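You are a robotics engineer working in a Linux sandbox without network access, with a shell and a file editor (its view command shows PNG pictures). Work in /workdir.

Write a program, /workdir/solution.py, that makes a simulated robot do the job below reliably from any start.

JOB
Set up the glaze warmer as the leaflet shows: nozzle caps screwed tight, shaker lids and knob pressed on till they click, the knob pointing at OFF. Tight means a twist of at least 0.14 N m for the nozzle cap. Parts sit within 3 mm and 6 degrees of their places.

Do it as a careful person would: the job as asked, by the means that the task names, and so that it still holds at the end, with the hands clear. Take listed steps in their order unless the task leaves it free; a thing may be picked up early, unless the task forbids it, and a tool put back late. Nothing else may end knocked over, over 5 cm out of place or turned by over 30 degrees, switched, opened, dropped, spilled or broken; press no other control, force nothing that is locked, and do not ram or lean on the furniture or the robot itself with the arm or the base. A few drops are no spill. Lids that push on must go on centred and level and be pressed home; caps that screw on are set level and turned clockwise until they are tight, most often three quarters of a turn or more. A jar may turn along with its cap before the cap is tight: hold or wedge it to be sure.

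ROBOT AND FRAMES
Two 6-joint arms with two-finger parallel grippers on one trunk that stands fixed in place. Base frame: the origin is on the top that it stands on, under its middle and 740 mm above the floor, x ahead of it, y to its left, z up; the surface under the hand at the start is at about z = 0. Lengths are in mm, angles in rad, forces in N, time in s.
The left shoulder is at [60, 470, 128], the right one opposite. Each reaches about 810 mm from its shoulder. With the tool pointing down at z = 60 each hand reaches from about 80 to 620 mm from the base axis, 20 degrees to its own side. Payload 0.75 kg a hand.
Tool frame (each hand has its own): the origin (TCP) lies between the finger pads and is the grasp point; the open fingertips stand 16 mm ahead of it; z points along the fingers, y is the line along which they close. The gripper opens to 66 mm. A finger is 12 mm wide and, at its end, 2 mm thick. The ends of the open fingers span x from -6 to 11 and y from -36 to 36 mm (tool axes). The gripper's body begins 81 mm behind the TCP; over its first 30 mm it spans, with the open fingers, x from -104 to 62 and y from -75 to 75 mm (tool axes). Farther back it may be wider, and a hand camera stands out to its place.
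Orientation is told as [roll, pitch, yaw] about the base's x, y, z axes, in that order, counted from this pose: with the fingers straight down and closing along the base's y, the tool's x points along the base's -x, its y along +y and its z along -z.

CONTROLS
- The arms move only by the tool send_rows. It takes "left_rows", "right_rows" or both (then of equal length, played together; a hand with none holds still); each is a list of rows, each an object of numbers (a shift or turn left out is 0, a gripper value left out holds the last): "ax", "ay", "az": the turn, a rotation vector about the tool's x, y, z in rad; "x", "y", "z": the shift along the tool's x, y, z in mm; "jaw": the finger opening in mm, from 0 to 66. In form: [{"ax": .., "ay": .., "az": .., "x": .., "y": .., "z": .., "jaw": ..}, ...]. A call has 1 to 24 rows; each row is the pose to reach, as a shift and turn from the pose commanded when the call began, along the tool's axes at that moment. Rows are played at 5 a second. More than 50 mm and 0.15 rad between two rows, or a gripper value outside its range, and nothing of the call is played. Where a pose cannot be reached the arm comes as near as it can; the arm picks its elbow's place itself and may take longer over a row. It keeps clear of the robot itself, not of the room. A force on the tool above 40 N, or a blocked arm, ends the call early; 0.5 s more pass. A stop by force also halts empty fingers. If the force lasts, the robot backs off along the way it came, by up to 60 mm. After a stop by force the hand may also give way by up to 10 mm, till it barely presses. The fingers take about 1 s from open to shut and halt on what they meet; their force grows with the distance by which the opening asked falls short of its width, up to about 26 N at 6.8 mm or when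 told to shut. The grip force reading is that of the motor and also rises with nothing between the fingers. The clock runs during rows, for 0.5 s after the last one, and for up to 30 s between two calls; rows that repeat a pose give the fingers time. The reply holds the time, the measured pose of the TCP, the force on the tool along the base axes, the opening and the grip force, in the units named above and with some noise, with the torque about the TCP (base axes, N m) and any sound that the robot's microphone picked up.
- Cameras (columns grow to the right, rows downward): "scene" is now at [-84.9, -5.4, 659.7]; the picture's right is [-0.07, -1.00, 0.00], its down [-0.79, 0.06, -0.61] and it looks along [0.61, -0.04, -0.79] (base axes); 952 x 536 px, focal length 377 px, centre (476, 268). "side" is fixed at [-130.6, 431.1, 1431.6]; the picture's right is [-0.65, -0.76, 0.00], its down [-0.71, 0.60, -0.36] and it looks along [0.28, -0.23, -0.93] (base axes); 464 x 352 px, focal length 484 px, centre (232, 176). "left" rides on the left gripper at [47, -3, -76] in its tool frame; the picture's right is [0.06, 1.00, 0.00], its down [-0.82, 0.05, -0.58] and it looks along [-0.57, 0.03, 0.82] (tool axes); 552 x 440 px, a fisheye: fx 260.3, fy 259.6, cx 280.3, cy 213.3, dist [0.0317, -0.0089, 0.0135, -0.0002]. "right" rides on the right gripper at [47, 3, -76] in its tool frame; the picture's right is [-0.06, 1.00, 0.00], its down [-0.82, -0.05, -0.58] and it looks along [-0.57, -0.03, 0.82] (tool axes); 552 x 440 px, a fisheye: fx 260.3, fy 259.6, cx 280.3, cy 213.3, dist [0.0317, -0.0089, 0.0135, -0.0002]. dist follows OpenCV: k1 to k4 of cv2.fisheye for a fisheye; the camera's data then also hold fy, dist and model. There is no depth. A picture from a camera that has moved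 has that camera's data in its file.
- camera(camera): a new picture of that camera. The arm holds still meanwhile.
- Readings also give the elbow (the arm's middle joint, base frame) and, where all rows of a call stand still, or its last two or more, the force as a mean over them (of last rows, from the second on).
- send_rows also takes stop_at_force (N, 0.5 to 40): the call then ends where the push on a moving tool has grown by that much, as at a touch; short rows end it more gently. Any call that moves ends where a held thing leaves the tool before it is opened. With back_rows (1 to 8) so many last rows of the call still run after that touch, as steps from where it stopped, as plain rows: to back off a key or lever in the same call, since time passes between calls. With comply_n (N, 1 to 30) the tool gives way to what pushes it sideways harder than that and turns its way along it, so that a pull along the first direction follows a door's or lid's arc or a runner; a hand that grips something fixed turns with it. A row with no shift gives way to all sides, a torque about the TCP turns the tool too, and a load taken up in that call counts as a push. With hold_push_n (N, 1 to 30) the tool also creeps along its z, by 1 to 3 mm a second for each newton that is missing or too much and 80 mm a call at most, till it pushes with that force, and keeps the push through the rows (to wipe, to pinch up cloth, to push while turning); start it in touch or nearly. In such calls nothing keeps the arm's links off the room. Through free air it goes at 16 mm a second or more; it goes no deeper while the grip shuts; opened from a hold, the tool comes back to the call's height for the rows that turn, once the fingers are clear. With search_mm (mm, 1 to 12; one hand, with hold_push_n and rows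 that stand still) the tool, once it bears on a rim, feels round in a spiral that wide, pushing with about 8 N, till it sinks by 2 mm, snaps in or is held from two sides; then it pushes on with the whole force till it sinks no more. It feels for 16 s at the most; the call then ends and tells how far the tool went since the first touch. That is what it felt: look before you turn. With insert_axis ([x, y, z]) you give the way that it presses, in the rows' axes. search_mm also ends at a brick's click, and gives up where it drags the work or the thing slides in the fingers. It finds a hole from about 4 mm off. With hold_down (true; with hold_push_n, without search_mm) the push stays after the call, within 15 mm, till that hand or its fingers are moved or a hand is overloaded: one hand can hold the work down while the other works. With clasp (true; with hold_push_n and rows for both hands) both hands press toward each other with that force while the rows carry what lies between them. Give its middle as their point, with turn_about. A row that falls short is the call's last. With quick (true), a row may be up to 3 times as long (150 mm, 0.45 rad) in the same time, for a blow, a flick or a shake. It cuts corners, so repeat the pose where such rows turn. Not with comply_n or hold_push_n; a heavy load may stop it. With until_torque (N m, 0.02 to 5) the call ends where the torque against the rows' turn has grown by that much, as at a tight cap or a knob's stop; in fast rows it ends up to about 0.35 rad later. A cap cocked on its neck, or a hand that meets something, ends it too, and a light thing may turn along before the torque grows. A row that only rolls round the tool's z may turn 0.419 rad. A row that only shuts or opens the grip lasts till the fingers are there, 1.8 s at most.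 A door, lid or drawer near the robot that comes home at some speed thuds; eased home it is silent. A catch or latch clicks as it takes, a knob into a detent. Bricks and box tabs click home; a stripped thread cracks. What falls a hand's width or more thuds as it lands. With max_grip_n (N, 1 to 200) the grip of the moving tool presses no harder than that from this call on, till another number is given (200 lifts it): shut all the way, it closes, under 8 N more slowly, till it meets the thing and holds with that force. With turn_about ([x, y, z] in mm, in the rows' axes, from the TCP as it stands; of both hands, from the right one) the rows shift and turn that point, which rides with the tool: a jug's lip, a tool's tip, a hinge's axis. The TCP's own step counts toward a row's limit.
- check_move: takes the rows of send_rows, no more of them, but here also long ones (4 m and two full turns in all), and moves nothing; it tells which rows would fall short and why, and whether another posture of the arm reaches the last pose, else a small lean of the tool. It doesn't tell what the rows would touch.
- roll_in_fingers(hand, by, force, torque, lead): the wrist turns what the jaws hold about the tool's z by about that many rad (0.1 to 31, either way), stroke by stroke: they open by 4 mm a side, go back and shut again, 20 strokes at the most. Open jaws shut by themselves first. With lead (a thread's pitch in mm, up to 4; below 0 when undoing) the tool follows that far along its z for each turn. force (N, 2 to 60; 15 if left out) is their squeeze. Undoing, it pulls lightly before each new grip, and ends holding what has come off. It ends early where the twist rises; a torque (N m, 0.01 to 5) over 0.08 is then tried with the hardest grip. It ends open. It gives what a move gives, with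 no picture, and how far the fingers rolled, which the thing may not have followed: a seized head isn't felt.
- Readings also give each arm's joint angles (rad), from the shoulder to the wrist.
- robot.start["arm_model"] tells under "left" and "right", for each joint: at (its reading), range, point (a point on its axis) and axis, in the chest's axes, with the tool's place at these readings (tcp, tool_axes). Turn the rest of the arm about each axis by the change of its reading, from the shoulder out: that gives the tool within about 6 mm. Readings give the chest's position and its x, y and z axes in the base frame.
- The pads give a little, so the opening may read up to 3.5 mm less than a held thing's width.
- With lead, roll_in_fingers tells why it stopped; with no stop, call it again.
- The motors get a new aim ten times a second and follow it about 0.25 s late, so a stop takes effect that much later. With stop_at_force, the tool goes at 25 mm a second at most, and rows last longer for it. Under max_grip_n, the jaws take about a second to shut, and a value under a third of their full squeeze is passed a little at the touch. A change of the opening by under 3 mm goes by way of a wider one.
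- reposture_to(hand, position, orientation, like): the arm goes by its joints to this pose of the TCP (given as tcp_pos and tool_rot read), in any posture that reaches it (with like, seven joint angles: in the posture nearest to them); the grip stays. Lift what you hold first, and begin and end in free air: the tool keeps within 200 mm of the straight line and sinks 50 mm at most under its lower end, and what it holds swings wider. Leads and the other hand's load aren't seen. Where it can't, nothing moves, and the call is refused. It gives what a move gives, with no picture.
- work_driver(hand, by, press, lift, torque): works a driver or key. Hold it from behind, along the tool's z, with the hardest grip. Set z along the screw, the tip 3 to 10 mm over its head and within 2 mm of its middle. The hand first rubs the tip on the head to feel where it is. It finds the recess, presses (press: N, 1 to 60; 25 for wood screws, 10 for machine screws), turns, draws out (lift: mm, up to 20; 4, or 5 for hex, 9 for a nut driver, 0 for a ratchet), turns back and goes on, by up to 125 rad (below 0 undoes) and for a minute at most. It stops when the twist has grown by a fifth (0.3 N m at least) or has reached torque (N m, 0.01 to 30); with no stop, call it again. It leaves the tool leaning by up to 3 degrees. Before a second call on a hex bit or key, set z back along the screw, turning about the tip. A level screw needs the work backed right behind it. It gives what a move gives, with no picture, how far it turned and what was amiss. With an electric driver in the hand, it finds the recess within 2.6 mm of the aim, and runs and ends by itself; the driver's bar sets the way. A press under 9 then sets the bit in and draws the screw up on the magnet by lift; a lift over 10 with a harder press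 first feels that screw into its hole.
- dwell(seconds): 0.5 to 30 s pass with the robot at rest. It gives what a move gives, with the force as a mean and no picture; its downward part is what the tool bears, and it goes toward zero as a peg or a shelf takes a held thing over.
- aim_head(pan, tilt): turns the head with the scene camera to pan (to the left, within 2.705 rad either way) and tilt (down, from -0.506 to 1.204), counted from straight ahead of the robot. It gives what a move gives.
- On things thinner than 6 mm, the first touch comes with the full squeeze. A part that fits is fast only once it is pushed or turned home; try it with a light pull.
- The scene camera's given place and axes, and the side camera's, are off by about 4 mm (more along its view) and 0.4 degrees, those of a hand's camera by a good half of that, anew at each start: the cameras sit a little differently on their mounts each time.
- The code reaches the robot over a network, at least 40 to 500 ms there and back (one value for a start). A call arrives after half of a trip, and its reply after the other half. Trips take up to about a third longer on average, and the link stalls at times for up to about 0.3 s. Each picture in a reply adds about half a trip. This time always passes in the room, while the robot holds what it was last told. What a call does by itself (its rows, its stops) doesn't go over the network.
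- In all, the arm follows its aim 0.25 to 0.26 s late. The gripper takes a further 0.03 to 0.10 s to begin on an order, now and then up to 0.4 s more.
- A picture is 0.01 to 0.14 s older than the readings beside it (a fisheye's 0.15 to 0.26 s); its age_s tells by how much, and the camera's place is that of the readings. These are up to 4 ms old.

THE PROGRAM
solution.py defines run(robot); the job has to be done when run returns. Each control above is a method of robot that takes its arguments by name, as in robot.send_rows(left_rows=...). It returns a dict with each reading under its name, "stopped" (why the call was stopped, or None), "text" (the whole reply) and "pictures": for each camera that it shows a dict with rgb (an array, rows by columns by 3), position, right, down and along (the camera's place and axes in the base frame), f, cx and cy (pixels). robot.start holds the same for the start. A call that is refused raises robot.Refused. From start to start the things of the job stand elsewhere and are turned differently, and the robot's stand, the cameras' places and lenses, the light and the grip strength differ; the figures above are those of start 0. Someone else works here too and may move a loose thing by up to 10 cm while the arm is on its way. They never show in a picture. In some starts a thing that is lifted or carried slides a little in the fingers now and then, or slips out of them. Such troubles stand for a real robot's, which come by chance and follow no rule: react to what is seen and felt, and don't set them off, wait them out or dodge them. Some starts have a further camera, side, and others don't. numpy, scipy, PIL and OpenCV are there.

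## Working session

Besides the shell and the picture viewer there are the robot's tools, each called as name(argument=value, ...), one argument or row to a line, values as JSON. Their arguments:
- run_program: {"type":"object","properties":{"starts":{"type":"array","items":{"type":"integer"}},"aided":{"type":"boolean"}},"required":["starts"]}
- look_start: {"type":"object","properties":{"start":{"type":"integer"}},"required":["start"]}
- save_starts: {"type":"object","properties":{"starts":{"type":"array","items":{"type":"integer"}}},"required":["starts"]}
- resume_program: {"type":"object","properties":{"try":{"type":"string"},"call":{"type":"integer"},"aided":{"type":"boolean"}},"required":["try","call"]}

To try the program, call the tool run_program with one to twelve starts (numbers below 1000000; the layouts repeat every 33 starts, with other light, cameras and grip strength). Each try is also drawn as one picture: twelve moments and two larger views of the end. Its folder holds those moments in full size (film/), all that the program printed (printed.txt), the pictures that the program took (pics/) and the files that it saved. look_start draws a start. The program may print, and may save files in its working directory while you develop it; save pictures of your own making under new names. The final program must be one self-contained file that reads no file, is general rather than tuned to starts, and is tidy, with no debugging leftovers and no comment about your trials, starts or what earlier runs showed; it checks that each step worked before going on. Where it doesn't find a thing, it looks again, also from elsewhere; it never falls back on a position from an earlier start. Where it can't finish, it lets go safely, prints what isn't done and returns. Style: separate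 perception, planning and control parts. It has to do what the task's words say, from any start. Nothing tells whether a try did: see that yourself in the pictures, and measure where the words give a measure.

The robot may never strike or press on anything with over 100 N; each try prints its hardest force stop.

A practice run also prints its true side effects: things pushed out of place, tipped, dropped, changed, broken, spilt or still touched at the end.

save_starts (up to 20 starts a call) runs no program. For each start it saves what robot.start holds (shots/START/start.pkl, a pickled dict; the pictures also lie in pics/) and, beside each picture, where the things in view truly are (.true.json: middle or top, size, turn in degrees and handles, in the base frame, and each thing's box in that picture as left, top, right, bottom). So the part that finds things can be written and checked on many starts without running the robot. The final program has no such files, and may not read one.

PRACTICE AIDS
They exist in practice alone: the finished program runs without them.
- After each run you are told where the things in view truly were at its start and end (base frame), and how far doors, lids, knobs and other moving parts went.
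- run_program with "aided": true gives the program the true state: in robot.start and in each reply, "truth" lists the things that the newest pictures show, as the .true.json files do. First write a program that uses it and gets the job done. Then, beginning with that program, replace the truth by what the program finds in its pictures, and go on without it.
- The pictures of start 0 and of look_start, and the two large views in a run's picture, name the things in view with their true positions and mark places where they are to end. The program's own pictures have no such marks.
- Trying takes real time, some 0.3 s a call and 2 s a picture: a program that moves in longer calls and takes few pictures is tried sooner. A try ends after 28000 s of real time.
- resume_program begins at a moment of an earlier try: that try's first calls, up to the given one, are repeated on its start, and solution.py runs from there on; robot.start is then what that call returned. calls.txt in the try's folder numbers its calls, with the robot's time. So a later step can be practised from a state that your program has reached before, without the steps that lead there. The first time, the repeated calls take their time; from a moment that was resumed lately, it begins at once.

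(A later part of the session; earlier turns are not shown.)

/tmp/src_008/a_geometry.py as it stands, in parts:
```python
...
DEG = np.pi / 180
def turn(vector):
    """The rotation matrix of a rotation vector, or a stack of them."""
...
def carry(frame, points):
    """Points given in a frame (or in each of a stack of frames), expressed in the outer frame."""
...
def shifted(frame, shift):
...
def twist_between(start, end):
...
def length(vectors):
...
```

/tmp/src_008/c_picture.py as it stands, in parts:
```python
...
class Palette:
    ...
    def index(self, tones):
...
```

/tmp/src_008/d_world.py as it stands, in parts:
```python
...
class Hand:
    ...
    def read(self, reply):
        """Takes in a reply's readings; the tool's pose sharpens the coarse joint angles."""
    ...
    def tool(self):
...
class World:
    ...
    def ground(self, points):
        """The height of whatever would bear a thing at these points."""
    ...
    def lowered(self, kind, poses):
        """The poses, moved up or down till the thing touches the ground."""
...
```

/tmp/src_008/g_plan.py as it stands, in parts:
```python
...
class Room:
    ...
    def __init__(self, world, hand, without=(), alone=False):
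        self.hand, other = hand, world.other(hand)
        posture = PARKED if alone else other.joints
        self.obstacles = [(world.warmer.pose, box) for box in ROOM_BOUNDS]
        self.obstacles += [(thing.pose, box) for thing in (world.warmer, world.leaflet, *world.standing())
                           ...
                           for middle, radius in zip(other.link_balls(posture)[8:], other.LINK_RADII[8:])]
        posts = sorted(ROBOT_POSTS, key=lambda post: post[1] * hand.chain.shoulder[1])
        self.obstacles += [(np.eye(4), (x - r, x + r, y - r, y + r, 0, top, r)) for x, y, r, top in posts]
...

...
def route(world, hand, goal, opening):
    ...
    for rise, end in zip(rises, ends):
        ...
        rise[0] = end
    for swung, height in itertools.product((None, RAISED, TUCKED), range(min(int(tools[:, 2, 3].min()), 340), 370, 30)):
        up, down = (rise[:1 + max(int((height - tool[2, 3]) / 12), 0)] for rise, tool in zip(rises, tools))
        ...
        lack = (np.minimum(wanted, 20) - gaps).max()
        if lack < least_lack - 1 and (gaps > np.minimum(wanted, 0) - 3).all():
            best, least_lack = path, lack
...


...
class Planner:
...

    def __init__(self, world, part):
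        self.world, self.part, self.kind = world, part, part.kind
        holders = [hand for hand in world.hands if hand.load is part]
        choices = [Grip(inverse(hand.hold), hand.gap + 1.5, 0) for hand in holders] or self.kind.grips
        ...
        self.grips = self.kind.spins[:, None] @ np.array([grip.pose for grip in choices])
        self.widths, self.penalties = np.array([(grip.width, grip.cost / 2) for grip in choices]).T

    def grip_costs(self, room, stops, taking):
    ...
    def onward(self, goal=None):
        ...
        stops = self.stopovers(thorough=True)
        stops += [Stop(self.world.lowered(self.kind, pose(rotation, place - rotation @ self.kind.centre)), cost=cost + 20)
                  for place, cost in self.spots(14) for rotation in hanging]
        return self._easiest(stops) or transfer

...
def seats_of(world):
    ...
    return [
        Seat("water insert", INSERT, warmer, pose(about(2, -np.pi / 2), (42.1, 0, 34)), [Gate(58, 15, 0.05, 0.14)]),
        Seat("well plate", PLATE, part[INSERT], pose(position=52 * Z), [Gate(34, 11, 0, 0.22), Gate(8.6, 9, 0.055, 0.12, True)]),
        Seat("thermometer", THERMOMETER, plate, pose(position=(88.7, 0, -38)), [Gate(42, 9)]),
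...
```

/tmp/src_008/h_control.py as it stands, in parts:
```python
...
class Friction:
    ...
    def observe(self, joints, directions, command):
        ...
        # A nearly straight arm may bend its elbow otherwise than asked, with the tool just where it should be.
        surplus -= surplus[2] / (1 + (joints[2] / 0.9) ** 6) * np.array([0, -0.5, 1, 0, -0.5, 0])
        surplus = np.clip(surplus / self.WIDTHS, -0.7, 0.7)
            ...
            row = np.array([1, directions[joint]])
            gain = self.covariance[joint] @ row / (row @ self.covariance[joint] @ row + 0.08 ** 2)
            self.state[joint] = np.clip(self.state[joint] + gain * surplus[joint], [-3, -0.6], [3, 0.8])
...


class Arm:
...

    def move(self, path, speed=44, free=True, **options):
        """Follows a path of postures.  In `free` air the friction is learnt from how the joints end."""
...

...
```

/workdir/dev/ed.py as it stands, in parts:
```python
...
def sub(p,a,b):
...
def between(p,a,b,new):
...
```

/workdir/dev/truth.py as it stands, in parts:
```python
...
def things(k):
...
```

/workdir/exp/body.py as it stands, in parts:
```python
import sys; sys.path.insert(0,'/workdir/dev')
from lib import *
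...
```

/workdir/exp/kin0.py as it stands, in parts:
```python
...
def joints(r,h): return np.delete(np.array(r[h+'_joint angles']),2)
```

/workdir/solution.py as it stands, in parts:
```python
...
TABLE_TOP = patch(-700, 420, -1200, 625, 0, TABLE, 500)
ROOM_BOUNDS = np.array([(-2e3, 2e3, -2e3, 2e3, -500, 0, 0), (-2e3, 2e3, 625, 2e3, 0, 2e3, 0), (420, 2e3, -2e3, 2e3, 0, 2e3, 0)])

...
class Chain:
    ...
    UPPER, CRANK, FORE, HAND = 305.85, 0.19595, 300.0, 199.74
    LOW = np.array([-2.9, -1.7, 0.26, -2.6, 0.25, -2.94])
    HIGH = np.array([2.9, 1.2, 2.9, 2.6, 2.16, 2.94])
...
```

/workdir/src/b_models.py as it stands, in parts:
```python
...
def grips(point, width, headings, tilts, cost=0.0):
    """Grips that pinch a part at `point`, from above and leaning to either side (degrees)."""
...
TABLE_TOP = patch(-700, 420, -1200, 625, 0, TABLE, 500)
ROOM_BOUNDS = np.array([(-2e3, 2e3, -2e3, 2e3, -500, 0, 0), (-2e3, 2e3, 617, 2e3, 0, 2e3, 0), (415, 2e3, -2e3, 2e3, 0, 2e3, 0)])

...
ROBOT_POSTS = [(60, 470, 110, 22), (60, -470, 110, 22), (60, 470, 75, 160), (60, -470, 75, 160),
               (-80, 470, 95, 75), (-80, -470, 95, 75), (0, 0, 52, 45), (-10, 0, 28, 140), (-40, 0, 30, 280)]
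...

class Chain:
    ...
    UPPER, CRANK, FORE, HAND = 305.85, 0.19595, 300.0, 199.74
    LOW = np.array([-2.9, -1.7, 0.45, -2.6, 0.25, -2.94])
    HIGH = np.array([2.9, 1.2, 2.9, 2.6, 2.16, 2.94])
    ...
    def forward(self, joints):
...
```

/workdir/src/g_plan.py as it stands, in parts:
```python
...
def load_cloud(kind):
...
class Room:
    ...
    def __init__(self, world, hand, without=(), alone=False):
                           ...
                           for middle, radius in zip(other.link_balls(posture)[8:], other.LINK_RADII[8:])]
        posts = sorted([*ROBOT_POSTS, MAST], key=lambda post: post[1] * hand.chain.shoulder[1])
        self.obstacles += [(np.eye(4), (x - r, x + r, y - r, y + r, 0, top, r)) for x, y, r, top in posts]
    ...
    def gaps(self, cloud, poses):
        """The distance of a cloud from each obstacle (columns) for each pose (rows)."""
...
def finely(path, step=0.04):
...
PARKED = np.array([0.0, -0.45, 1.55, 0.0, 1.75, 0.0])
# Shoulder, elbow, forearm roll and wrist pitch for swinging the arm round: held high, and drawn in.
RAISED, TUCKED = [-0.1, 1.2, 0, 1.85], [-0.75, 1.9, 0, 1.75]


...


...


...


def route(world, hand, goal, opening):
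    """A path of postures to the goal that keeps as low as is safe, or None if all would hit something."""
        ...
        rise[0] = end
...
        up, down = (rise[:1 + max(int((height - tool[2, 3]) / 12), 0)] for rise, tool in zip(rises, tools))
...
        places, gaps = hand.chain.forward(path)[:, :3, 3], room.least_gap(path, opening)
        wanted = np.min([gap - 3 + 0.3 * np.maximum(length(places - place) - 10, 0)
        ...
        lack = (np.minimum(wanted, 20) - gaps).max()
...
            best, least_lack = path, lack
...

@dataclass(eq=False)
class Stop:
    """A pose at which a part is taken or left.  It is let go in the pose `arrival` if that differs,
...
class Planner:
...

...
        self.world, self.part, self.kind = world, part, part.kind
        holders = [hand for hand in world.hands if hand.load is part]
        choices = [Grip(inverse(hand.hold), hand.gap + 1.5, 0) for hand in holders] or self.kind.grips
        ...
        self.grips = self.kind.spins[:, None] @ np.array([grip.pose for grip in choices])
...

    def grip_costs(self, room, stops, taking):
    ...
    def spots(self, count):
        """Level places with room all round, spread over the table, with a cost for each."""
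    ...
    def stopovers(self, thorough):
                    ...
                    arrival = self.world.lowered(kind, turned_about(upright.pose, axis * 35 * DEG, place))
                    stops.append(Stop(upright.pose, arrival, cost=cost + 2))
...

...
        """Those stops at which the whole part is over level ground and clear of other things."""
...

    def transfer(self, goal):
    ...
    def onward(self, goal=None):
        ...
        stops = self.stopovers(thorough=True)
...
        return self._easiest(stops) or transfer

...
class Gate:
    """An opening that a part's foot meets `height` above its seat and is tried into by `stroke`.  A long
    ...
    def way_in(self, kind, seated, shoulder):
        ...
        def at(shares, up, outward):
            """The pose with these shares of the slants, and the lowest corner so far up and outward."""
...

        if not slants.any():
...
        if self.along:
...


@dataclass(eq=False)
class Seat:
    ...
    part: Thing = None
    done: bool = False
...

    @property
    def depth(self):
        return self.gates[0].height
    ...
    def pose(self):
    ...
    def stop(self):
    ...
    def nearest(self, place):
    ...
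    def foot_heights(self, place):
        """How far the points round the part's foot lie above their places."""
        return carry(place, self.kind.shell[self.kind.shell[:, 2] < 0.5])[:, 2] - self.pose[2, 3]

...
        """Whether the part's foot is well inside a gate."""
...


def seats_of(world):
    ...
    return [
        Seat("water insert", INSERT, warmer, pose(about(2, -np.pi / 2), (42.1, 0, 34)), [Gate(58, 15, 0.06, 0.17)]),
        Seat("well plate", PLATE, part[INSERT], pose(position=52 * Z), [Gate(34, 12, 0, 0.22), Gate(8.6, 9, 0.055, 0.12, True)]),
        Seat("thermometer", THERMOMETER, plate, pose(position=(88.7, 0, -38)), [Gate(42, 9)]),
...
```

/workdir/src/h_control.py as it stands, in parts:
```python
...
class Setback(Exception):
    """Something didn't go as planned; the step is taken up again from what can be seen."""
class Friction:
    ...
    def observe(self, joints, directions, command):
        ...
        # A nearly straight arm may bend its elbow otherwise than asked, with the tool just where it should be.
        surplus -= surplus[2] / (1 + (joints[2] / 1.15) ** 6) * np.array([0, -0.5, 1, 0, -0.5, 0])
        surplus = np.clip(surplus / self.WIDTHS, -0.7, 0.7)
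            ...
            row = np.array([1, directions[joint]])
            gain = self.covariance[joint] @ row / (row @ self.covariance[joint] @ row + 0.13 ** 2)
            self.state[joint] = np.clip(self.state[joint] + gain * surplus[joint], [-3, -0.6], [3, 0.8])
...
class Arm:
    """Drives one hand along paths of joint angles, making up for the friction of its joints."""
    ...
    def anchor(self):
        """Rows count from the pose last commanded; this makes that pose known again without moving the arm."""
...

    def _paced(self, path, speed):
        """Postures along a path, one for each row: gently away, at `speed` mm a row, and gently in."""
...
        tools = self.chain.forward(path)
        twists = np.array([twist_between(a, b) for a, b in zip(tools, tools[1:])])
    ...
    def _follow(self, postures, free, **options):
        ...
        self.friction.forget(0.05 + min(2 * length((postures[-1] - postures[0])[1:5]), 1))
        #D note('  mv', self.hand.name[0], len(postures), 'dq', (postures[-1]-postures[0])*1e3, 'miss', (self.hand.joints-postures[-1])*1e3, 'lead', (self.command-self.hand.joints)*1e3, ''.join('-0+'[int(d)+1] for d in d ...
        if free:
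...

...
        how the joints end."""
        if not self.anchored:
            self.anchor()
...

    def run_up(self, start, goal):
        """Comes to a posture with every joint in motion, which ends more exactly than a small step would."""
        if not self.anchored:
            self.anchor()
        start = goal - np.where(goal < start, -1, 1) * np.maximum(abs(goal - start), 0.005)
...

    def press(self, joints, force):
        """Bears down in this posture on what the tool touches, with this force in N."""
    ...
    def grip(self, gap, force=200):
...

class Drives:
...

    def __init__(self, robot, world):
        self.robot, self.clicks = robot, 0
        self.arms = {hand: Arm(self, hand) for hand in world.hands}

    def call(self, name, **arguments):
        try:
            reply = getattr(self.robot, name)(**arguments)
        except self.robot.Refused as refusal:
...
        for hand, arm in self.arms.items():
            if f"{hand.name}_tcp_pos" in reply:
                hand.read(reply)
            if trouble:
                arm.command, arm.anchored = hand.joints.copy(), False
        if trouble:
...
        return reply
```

```bash
cd /workdir && cat dev/ed.py && cp -r src /tmp/src_008 && cat > /tmp/e.py <<'E'
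import sys; sys.path.insert(0,'/workdir/dev')
from ed import *
# ---- models
sub('b_',"LOW = np.array([-2.9, -1.7, 0.26,","LOW = np.array([-2.9, -1.7, 0.45,")
sub('b_',"(-10, 0, 28, 140), (-40, 0, 30, 280)]","(-10, 0, 28, 140), (-40, 0, 30, 280)]\nMAST = (-45, 0, 45, 720)")
sub('b_',"(-2e3, 2e3, 625, 2e3, 0, 2e3, 0), (420,","(-2e3, 2e3, 617, 2e3, 0, 2e3, 0), (415,")
# ---- planning
sub('g_',"posts = sorted(ROBOT_POSTS, key","posts = sorted([*ROBOT_POSTS, MAST], key")
between('g_',"    for swung, height in itertools.product((None, RAISED","        places, gaps = hand.chain","""    for detour, height in itertools.product(DETOURS, range(min(int(tools[:, 2, 3].min()), 340), 370, 30)):
        up, down = (rise[:1 + max(int((height - tool[2, 3]) / 12), 0)] for rise, tool in zip(rises, tools))
        path = finely(np.array([*up, *detour(up[-1], down[-1]), *down[::-1]]))
""")
sub('g_',"(gaps > np.minimum(wanted, 0) - 3).all()","(gaps > np.minimum(wanted - 5, 2)).all()")
between('g_',"# Shoulder, elbow, forearm roll and wrist pitch for","def route(",'''# Shoulder, elbow, forearm roll and wrist pitch for swinging the arm round: held high, and drawn in.
RAISED, TUCKED = [-0.1, 1.2, 0, 1.85], [-0.75, 1.9, 0, 1.75]


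def swung(shape, start, end):
    """Postures between two others in which the arm swings round in this shape."""
    return [np.r_[joints[0], shape, (start[5] + end[5]) / 2] for joints in (start, end)]


def aside(waist, start, end):
    """Postures between two others that swing the arm aside and turn the wrist there."""
    return [np.r_[waist, joints[1:]] for joints in (start, end)]


DETOURS = [lambda start, end: [], *(functools.partial(swung, shape) for shape in (RAISED, TUCKED)),
           *(functools.partial(aside, waist) for waist in (0.2, 0.6))]


''')
sub('g_','''    def __init__(self, world, part):
        self.world, self.part, self.kind = world, part, part.kind
''','''    def __init__(self, world, part, whim=0.0):
        """With `whim`, the grips' costs are blurred by up to so much, so that another plan gets its turn."""
        self.world, self.part, self.kind = world, part, part.kind
''')
sub('g_',"""        self.widths, self.penalties = np.array([(grip.width, grip.cost / 2) for grip in choices]).T
""","""        self.widths, costs = np.array([(grip.width, grip.cost) for grip in choices]).T
        self.penalties = costs / 2 + whim * RANDOM.random(self.grips.shape[:2])
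""")
sub('g_',"""                    stops.append(Stop(upright.pose, arrival, cost=cost + 2))
        return stops
""","""                    stops.append(Stop(upright.pose, arrival, cost=cost + 2))
        return self._fitting(stops)

    def _fitting(self, stops):
        \"\"\"Those stops at which the whole part is over level ground and clear of other things.\"\"\"
        poses = np.reshape([stop.pose for stop in stops], (-1, 4, 4))
        outline = carry(poses, self.kind.centre + 1.1 * (self.kind.outside - self.kind.centre))
        clear = self.rooms[0].gaps(load_cloud(self.kind), shifted(poses, 12 * Z)).min(1) > 10
        return list(itertools.compress(stops, clear & (np.ptp(self.world.ground(outline), axis=1) == 0)))
""")
sub('g_',"""        stops += [Stop(self.world.lowered(self.kind, pose(rotation, place - rotation @ self.kind.centre)), cost=cost + 20)
                  for place, cost in self.spots(14) for rotation in hanging]
""","""        stops += self._fitting([Stop(self.world.lowered(self.kind, pose(rotation, place - rotation @ self.kind.centre)), cost=cost + 20)
                                for place, cost in self.spots(14) for rotation in hanging])
""")
between('g_',"        if not slants.any():","@dataclass(eq=False)\nclass Seat","""        if not slants.any():
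            return [at(0, 6, 0), at(0, -self.stroke, 0)]
        dip = -1.3 * (slants * halves)[slants > 0].min()
        way = [at(1, 6, -3), at(1, dip, -3), at(1, dip, 1.5)]
        if self.along:
            return way + [at((1, 0), dip, (2, 1)), at(0, -self.stroke, (1.5, 0))]
        return way + [at(0, -self.stroke, 1)]


""")
sub('g_',"""    done: bool = False

    @property
    def depth""","""    done: bool = False
    tries: int = 0

    @property
    def depth""")
sub('g_',"""        return carry(place, self.kind.shell[self.kind.shell[:, 2] < 0.5])[:, 2] - self.pose[2, 3]
""","""        return carry(place, self.kind.shell[self.kind.shell[:, 2] < 0.5])[:, 2] - self.pose[2, 3]

    def is_past(self, gate, place):
        \"\"\"Whether the part's foot is well inside a gate.\"\"\"
        miss = twist_between(self.nearest(place), place)
        return length(miss[:3]) < 25 * DEG and length(miss[3:5]) < 9 \\
            and self.foot_heights(place).max() < gate.height - 0.4 * gate.stroke
""")
sub('g_',"[Gate(58, 15, 0.05, 0.14)]","[Gate(58, 15, 0.06, 0.17)]")
sub('g_',"[Gate(34, 11, 0, 0.22),","[Gate(34, 12, 0, 0.22),")
# ---- control
sub('h_',"(joints[2] / 0.9) ** 6","(joints[2] / 1.15) ** 6")
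sub('h_',"+ 0.08 ** 2)","+ 0.13 ** 2)")
between('h_',"    def _paced(self, path, speed):","        tools = self.chain.forward(path)",'''    def _paced(self, path, speed):
        """Postures along a path, one for each row: gently away, at `speed` mm a row, and gently in."""
        path = finely(np.vstack(path), 0.01)
''')
between('h_',"    def move(self, path, speed=44","    def press(",'''    def move(self, *legs, speed=44, free=True, **options):
        """Follows paths of postures, with a halt after each.  In `free` air the friction is learnt from
        how the joints end."""
        if not self.anchored:
            self.anchor()
        starts = [self.hand.joints] + [leg[-1] for leg in legs]
        self._follow(np.vstack([self._paced(path, speed) for path in zip(starts, legs)]), free, **options)

    def run_up(self, start, goal):
        """Comes to a posture with every joint in motion, which ends more exactly than a small step would."""
        if not self.anchored:
            self.anchor()
        start = goal - np.where(goal < start, -1, 1) * np.maximum(abs(goal - start), 0.005)
        self._follow([*self._paced([self.hand.joints, start], 14), start, goal], free=True)

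''')
sub('h_',"'lead', (self.command-self.hand.joints)*1e3,","'lead', (self.command-self.hand.joints)*1e3, ''.join('-0+'[int(d)+1] for d in directions), 'free' if free else 'touch',")
between('h_',"class Drives:","\0",'')
E
python3 - <<'E'
exec(open('/tmp/e.py').read().replace("""between('h_',"class Drives:","\\0",'')""",""))
s=open('/workdir/src/h_control.py').read()
s=s[:s.index('class Drives:')]+'''class Drives:
    """Passes calls on to the robot and keeps the hands' readings up to date.  `clicks` counts the parts
    that were heard to snap on, less those that popped off."""

    def __init__(self, robot, world):
        self.robot, self.clicks = robot, 0
        self.arms = {hand: Arm(self, hand) for hand in world.hands}

    def call(self, name, **arguments):
        try:
            reply = getattr(self.robot, name)(**arguments)
        except self.robot.Refused as refusal:
            reply = {"stopped": f"refused: {refusal}"}
        sounds = str(reply.get("heard"))
        self.clicks += sounds.count("snap") + sounds.count("click") - sounds.count("pop")
        trouble = reply["stopped"] or "out of reach" in reply["text"] and "a pose was out of reach"
        for hand, arm in self.arms.items():
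            if f"{hand.name}_tcp_pos" in reply:
                hand.read(reply)
            if trouble:
                arm.command, arm.anchored = hand.joints.copy(), False
        if trouble:
            raise Setback(trouble)
        return reply
'''
open('/workdir/src/h_control.py','w').write(s)
E
grep -n "def route" -A26 src/g_plan.py | tail -14; grep -h "heard" runs/00[5-8]*/notes.txt | awk '{$1=$2="";print}' | sort | uniq -c; awk '$1>=451 && $1<=463' runs/008_start28/notes.txt | grep -E "load|pic|PLAN|gap" | cut -c1-150
```

```text
import glob
def _f(p): return glob.glob('/workdir/src/'+(p+'m' if p=='b_' else p)+'*.py')[0] if '/' not in p else p
def sub(p,a,b):
    p=_f(p); s=open(p).read()
    if s.count(a)!=1: return print('EDIT FAILED',p,s.count(a),a[:90])
    open(p,'w').write(s.replace(a,b))
def between(p,a,b,new):
    p=_f(p); s=open(p).read()
    if s.count(a)!=1 or b and b not in s[s.index(a)+1:]: open('/tmp/failed_edit.txt','w').write(new); return print('EDIT FAILED (text in /tmp/failed_edit.txt)',p,s.count(a),a[:90])
    i=s.index(a); j=s.index(b,i+1) if b else len(s); open(p,'w').write(s[:i]+new+s[j:])
137-        wanted = np.min([gap - 3 + 0.3 * np.maximum(length(places - place) - 10, 0)
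138-                         for gap, place in zip(at_ends, places[[0, -1]])], axis=0)
139-        lack = (np.minimum(wanted, 20) - gaps).max()
140-        if lack < least_lack - 1 and (gaps > np.minimum(wanted - 5, 2)).all():
141-            best, least_lack = path, lack
142-        if least_lack <= 0:
143-            break
144-    return best
145-
146-
147-def viewpoint(world, hand, target, distance):
148-    """A free posture in which a hand's camera has the target well above the fingertips, or None."""
149-    room, offset = Room(world, hand), (target - hand.chain.shoulder) * [1, 1, 0]
150-    sight = hand.mount[:3, 3] + distance * unit([-0.2, 0, 1])
      2   TEXT send_rows heard: pop
     16   TEXT send_rows heard: snap
      1   TEXT send_rows heard: snap | stops so far: 2, the hardest at 50 N
      1   TEXT send_rows heard: thud
451 849    pic 154 shaker lid true [   6.0 -173.0   20.0] tilt 0 yaw -96.0 est-true [ 0.3  0.4 -0.0] tilt 0.2
452 851  gap 41.9 43.0
452 851  route right gap 25.0 top 317
455 858    load 0.61 [ 0.3  0.3  0.4  0.7 -0.0 -0.5] 0.62 [ 0.3  0.5  0.8  0.8  0.0 -0.6]
455 858    pic 155 shaker lid true [-216.0 -153.0   37.0] tilt 35 yaw -62.0 est-true [-3.1  1.3  7.9] tilt 35.6
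460 865    pic 156 shaker lid true [-211.0 -152.0    8.0] tilt 0 yaw -65.0 est-true [-3.1  1.5 -0.0] tilt 0.0
460 865 PLAN shaker lid left final cost 2.2 lean 0 0 [110.7 -73.6   8.0]
460 865  route right gap 25.0 top 369
461 870  route left gap 25.0 top 376
463 875    pic 157 shaker lid true [-211.0 -152.0    8.0] tilt 0 yaw -65.0 est-true [-0.6 -0.0  0.1] tilt 0.1
```

```bash
cd /workdir && wc -l src/*.py && cat dev/exp.py | head -50 && cat src/f_eyes.py
```

```text
   296 src/a_geometry.py
    54 src/b_colours.py
   234 src/b_models.py
   279 src/c_picture.py
   193 src/d_world.py
   345 src/e_search.py
   222 src/f_eyes.py
   448 src/g_plan.py
   154 src/h_control.py
   376 src/i_job.py
  2601 total
def wanted(seat): return True
def screw(s,seat):
    hand,arm,place=s.hand,s.arm,seat.pose; h=hand.name; total=0; fine='straw' in seat.label
    def st(tag): note(' TURN',tag,'%.2f'%total,'lag %.1f'%((arm.command-hand.joints)[5]*1e3*hand.chain.sense),'twist %.2f'%hand.twist,'gap',hand.gap,DEV.last[h+'_gripper_force'])
    force=Worker.CAP_SQUEEZE={6:8,19:12,0:17,28:200}[DEV.start]
    arm.grip(0,force); extra=0
    for i in range(60):
        small=fine and total>8.2
        cap=s.watch(seat) if not small or i%5==0 or extra else hand.tool@hand.hold
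        upright=shifted(nearest_spin(CAP,place,cap),(cap[2,3]-place[2,3])*Z)
        path,angle=turning(hand,upright@inverse(hand.hold),place[:3,3],1.4,sink=2)
        if angle<0.2: s.wind_back(seat); st('regrip'); continue
        if small: path,angle=turning(hand,upright@inverse(hand.hold),place[:3,3],.15,sink=1.5)
        q=hand.tool
        try: arm.move(path,speed=30,free=False,**({} if fine else {'until_torque':0.12 if 'choc' in seat.label else 0.22})); stop=None
        except Setback as e: stop=str(e)
        total+=-twist_between(q,hand.tool)[2]; st(stop)
        if stop and not fine or total>8.2 and (hand.twist>.17 or extra): extra+=1
        if extra>=(6 if fine else 2) or total>15: break
    arm.send([arm.command]*5); st('rest'); s.watch(seat)
Worker.screw=screw


# ======================================================================================
# Perception: taking pictures and keeping the world up to date
# ======================================================================================

SEARCH_ORDER = [[INSERT], [PLATE], BOTTLES, SHAKERS, [LID, CAP], [KNOB], [THERMOMETER]]
STANDARDS = (0.6, 0.55, 0.47)
# How far a load may be from where it was gripped, about the pinch: if it sits firm, and if it slides.
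FIRM = spread([0.8 * DEG, 0.7 * DEG, 0.25 * DEG], [0.6, 0.3, 0.6])
SLIDE = spread([2 * DEG, 10 * DEG, 0.5 * DEG], [4, 0.5, 5])


def snug(kind):
    """How far a part may be from the middle of its seat when it sits in it."""
    return spread([0.3 / kind.radius, 0.3 / kind.radius, 2 / kind.radius], [0.8, 0.8, 0.6 if kind.squat else 0.2])


def blot(picture, points, margin):
    """Marks the convex shape round some points as unusable in a picture."""
    if (((points - picture.eye) @ picture.pose[:3, 2]) > 1).all() or picture.lens is not None:
        mask = np.zeros(picture.valid.shape, np.uint8)
        outline = cv2.convexHull(np.clip(picture.project(points), -3000, 3000).astype(np.int32))
        cv2.fillConvexPoly(mask, outline, 1)
        cv2.polylines(mask, [outline], True, 1, 2 * margin + 1)
        picture.valid &= mask == 0


def blot_arm(picture, hand, own):
    """Marks what an arm hides as unusable; `own` tells that the picture is from its own camera."""
    tool = picture.pose @ inverse(hand.mount) if own else hand.tool
    ahead = own or unit(tool[:3, 3] - picture.eye) @ picture.pose[:3, 2] > 0.2
    for side, piece in itertools.product((-1, 1), FINGER_SOLIDS if ahead else ()):
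        points = np.r_[piece.corners, piece.points]
        blot(picture, carry(tool, (points + Y * hand.gap / 2) * [1, side, 1]), 4 if own else 10)
    for box in GRIPPER_BOXES if ahead and not own else ():
        blot(picture, carry(tool, box_points(box, 200)), 10)
    mask = np.zeros(picture.valid.shape, np.uint8)
    mask[GRIPPER_ROW:] = own
    for middle, radius in zip(hand.link_balls(hand.joints)[:12 if own else None], hand.LINK_RADII):
        if unit(middle - picture.eye) @ picture.pose[:3, 2] > 0.3:
            outline = picture.project(middle + radius * unit(box_points((-1, 1) * 3, 1)))
            cv2.fillConvexPoly(mask, cv2.convexHull(np.clip(outline, -3000, 3000).astype(np.int32)), 1)
    picture.valid &= mask == 0


def calibrate_mount(hand, pictures):
    """Finds where a hand's camera truly sits from the dark outlines of the fingers.  `pictures` are
    pairs of a picture and the gap between the fingers."""
    shares = np.linspace(0, 1, 8)[:, None, None]
    lines = (FINGER_LINES[:, 0] + shares * (FINGER_LINES[:, 1] - FINGER_LINES[:, 0])).reshape(-1, 3)
    along = np.tile(unit(FINGER_LINES[:, 1] - FINGER_LINES[:, 0]), (len(shares), 1))
    deviations = np.repeat([0.22 * DEG, 2.0], 3)

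    def traced(error, shift=0.0):
        back = inverse(twisted(hand.told_mount, error * deviations))
        return np.array([[picture.project(carry(picture.pose @ back, (lines + shift * along + Y * gap / 2) * [1, side, 1]))
                          for side in (-1, 1)] for picture, gap in pictures])

    error = np.zeros(6)
    for reach in (18, 10, 5, 3):
        pixels = traced(error)
        outward = unit(traced(error, 0.1) - pixels)[..., ::-1] * [[[1, -1]], [[-1, 1]]]
        steps = np.arange(-reach, reach + 0.1, 0.25)
        grey = np.array([sample(picture.contrast[..., 0].copy(), rows.reshape(-1, len(steps), 2)) - 30 for (picture, _), rows
                         in zip(pictures, pixels[..., None, :] + steps[:, None] * outward[..., None, :])])
        rise = ((grey[..., 14:] - grey[..., 8:-6]) * (grey[..., :-14] < 70)).reshape(pixels.shape[:-1] + (-1,))
        edges = pixels + steps[11:-3][rise.argmax(-1)][..., None] * outward
        outward *= (rise.max(-1) > 15)[..., None]
        error = least_squares(lambda guess: np.r_[((traced(guess) - edges) * outward).sum(-1).ravel(), 0.7 * guess],
                              error, loss="soft_l1", f_scale=0.7, max_nfev=15).x
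    hand.mount = twisted(hand.told_mount, error * deviations)


class Eyes:
    """Takes pictures and keeps the world in step with them."""

    def __init__(self, call, world):
        self.call, self.world = call, world

    def _take(self, camera):
        return Picture(self.call("camera", camera=camera)["pictures"][camera])

    def _in_view(self, picture, things, share=0.3):
        return [thing for thing in things
                if picture.shows(picture.project(carry(thing.pose, thing.kind.outside))).mean() > share]

    def overview(self):
        """A picture from the head, aligned with the warmer; None if the warmer isn't found.  If the
        warmer has been moved, the parts in it go along and the others have to be sought again."""
        world, picture = self.world, self._take("scene")
        told, before, known = picture.pose, world.warmer.pose, world.warmer.known
        for hand in world.hands:
            blot_arm(picture, hand, own=False)
        if known:
            fit([(picture, world.warmer)], [picture], world.scenery(), (4, 2.5, 1.5, 1))
            if Contour(picture, world.warmer, world.scenery()).support() > 0.5:
                return picture
        picture.pose, picture.doubt = told, CAMERA_DOUBT
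        if not find_warmer(world, picture):
            world.warmer.pose, world.warmer.known = before, known
            return None
        for part in world.standing():
            part.pose, part.known = world.warmer.pose @ inverse(before) @ part.pose, part.seated
        return picture

    def confirm(self, hand, part):
        """Whether a part is seen to sit where it has been seated.  If it isn't, it is sought round there."""
        place, part.doubt = part.pose, snug(part.kind)
        picture, scenery = self.look(hand, [part]), self.world.scenery()
        settled = part.pose, part.doubt
        part.doubt = spread(5 * DEG, 4)
        fit([(picture, part)], [part], scenery, (5, 3, 2, 1.3, 1))
        loose, miss = self._support(picture, part, scenery), twist_between(nearest_spin(part.kind, place, part.pose), part.pose)
        #D note(' confirm %.2f %.2f' % (part.support, loose), twist_between(place, settled[0])/UN, miss/UN)
        if part.support < 0.33 or loose > part.support + 0.12 and (length(miss[:3]) > 4 * DEG or length(miss[3:]) > 3.5):
            part.seated, part.known = False, loose > 0.6
            self.search([picture], [part], part.centre, 130)
        else:
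            part.pose, part.doubt = settled
        return part.seated

    def look(self, hand, focus=()):
        """A picture from a hand.  It corrects the hand's pose, its load's, and those of the `focus` things."""
        picture = self._take(hand.name)
        if hand.mount is hand.told_mount:
            calibrate_mount(hand, [(picture, hand.gap)])
        picture.pose = hand.tool @ hand.mount
        for arm in self.world.hands:
            blot_arm(picture, arm, own=arm is hand)
        if hand.load:
            self._follow_load(hand, picture)
        for part in dict.fromkeys(self._follow_hand(hand, picture, list(focus))):
            if not part.seated:
                part.known = False
                self.search([picture], [part], part.centre, 130)
                #D note('   MISSED', part.kind.name, 'refound' if part.known else 'lost', part.centre)
        return picture

    def _follow_load(self, hand, picture):
        """Fits the load where it was gripped; if it fits clearly better elsewhere, it has slid."""
        tool, load, scenery = hand.tool, hand.load, self.world.scenery()
        axes = block_diag(tool[:3, :3], tool[:3, :3])

        def doubt_at(point, doubt):
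            arm = lever(point - carry(tool, PINCH)) @ axes
            return arm @ doubt @ arm.T

        def fitted(start, doubt, blurs):
            load.pose, load.doubt = start, doubt_at(start[:3, 3], doubt)
            fit([(picture, load)], [load], scenery, blurs)
            return Contour(picture, load, scenery).support(), inverse(tool) @ load.pose

        load.pose = expected = tool @ hand.seized
        twist = best_twist(picture, [load], scenery, doubt_at(picture.eye, SLIDE))
        slid = [fitted(start, SLIDE / 3, (4, 2.5, 1.5, 1))
                for start in (expected, picture.pose @ inverse(twisted(picture.pose, twist)) @ expected)]
        load.support, hand.hold = fitted(tool @ hand.seized, FIRM, (2.5, 1.5, 1))
        if max(support for support, _ in slid) < 0.6 > load.support:
            slid += [fitted(turned_about(expected, angle * DEG * tool[:3, 1], carry(tool, PINCH)), SLIDE / 2, (7, 4, 2.5, 1.5, 1))
                     for angle in (-80, -60, -45, -30, -15, 15, 30, 45, 60, 80)]
        support, hold = max(slid, key=lambda result: result[0])
        #D note('   load %.2f' % load.support, twist_between(hand.seized, hand.hold)/UN, '%.2f' % support, twist_between(hand.seized, hold)/UN)
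        if support > load.support + 0.07:
            hand.take_hold(load, hold)
            load.support, hand.hold = support, hold
        load.pose = tool @ hand.hold
        for box in load.kind.bounds:
            points = np.vstack([solid.points for solid in load.solids])
            blot(picture, carry(load.pose, points[box_distance(points, box) < 0.5]), 3)

    def _follow_hand(self, hand, picture, focus):
        """Fits the camera to the warmer and the nearest parts; a part that isn't there is missed."""
        world, told, scenery = self.world, picture.pose, self.world.scenery()
        before = hand.drift.at(hand.joints), 2 * hand.drift.doubt(hand.joints) + spread(0.1 * DEG, 0.5)
        arm = lever(picture.eye - hand.tool[:3, 3])
        doubt = arm @ before[1] @ arm.T
        # Little but glare shows of the insert once it sits in the warmer.
        plain = [part for part in world.standing() if part in focus or not (part.seated and part.kind is INSERT)]
        marks = sorted(self._in_view(picture, plain, 0.15),
                       key=lambda part: (part not in focus, length(part.centre - picture.eye)))[:7]
        priors = {part: (part.pose, part.doubt + (spread(0.1 * DEG, 0.12) if part.seated else spread([0, 0, DEG], [1, 1, 0])))
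                  for part in marks}
        start = twisted(told, best_twist(picture, [world.warmer, *marks], scenery, doubt + spread(0, 1)))
        while True:
            picture.pose, picture.doubt = start, doubt
            fit([(picture, thing) for thing in (world.warmer, *marks)], [picture, *self._reset(marks, priors)],
                scenery, (3.5, 2, 1.3, 1), means={picture: told})
            for part in (world.warmer, *marks):
                part.support = self._support(picture, part, scenery)
            absent = [part for part in marks if part.support < 0.33]
            #D note('   look', hand.name[0], twist_between(told, picture.pose)/UN, 'sd', np.sqrt(np.diag(picture.doubt))/UN, ' '.join(f'{p.kind.name[:4]}{p.support:.2f}' for p in (world.warmer, *marks)))
            if not absent:
                break
            marks = [part for part in marks if part not in self._reset(absent, priors)]
        back = np.linalg.inv(arm)
        after = twist_between(hand.chain.forward(hand.joints), picture.pose @ inverse(hand.mount)), back @ picture.doubt @ back.T
        if not world.warmer.support < 0.4:
            hand.drift.learn(hand.joints, before, after)
        return [part for part in self._in_view(picture, priors, 0.6) if part not in marks] \
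            + [part for part in focus if part not in marks]

    @staticmethod
    def _reset(parts, priors):
        for part in parts:
            part.pose, part.doubt = priors[part]
        return parts

    @staticmethod
    def _support(picture, thing, scenery):
        """The share of a thing's contour that lies on edges; NaN if too little of it is in view."""
        contour = Contour(picture, thing, scenery)
        return contour.support(1.5) if contour.extent.sum() > (400 if thing.kind is WARMER else 60) else np.nan

    def search(self, pictures, parts, near=(0, 0, 0), within=np.inf):
        """Looks for missing parts in pictures: the large and plain ones first, and ever less strictly."""
        world = self.world
        bodies = world.scenery() + [Body([TABLE_TOP], world.warmer.pose)]
        search = Search(world, [Evidence(picture, bodies) for picture in pictures])
        for standard, group in itertools.product(STANDARDS, SEARCH_ORDER):
            search.find([part for part in parts if part.kind in group], standard, near, within)
        return search
```

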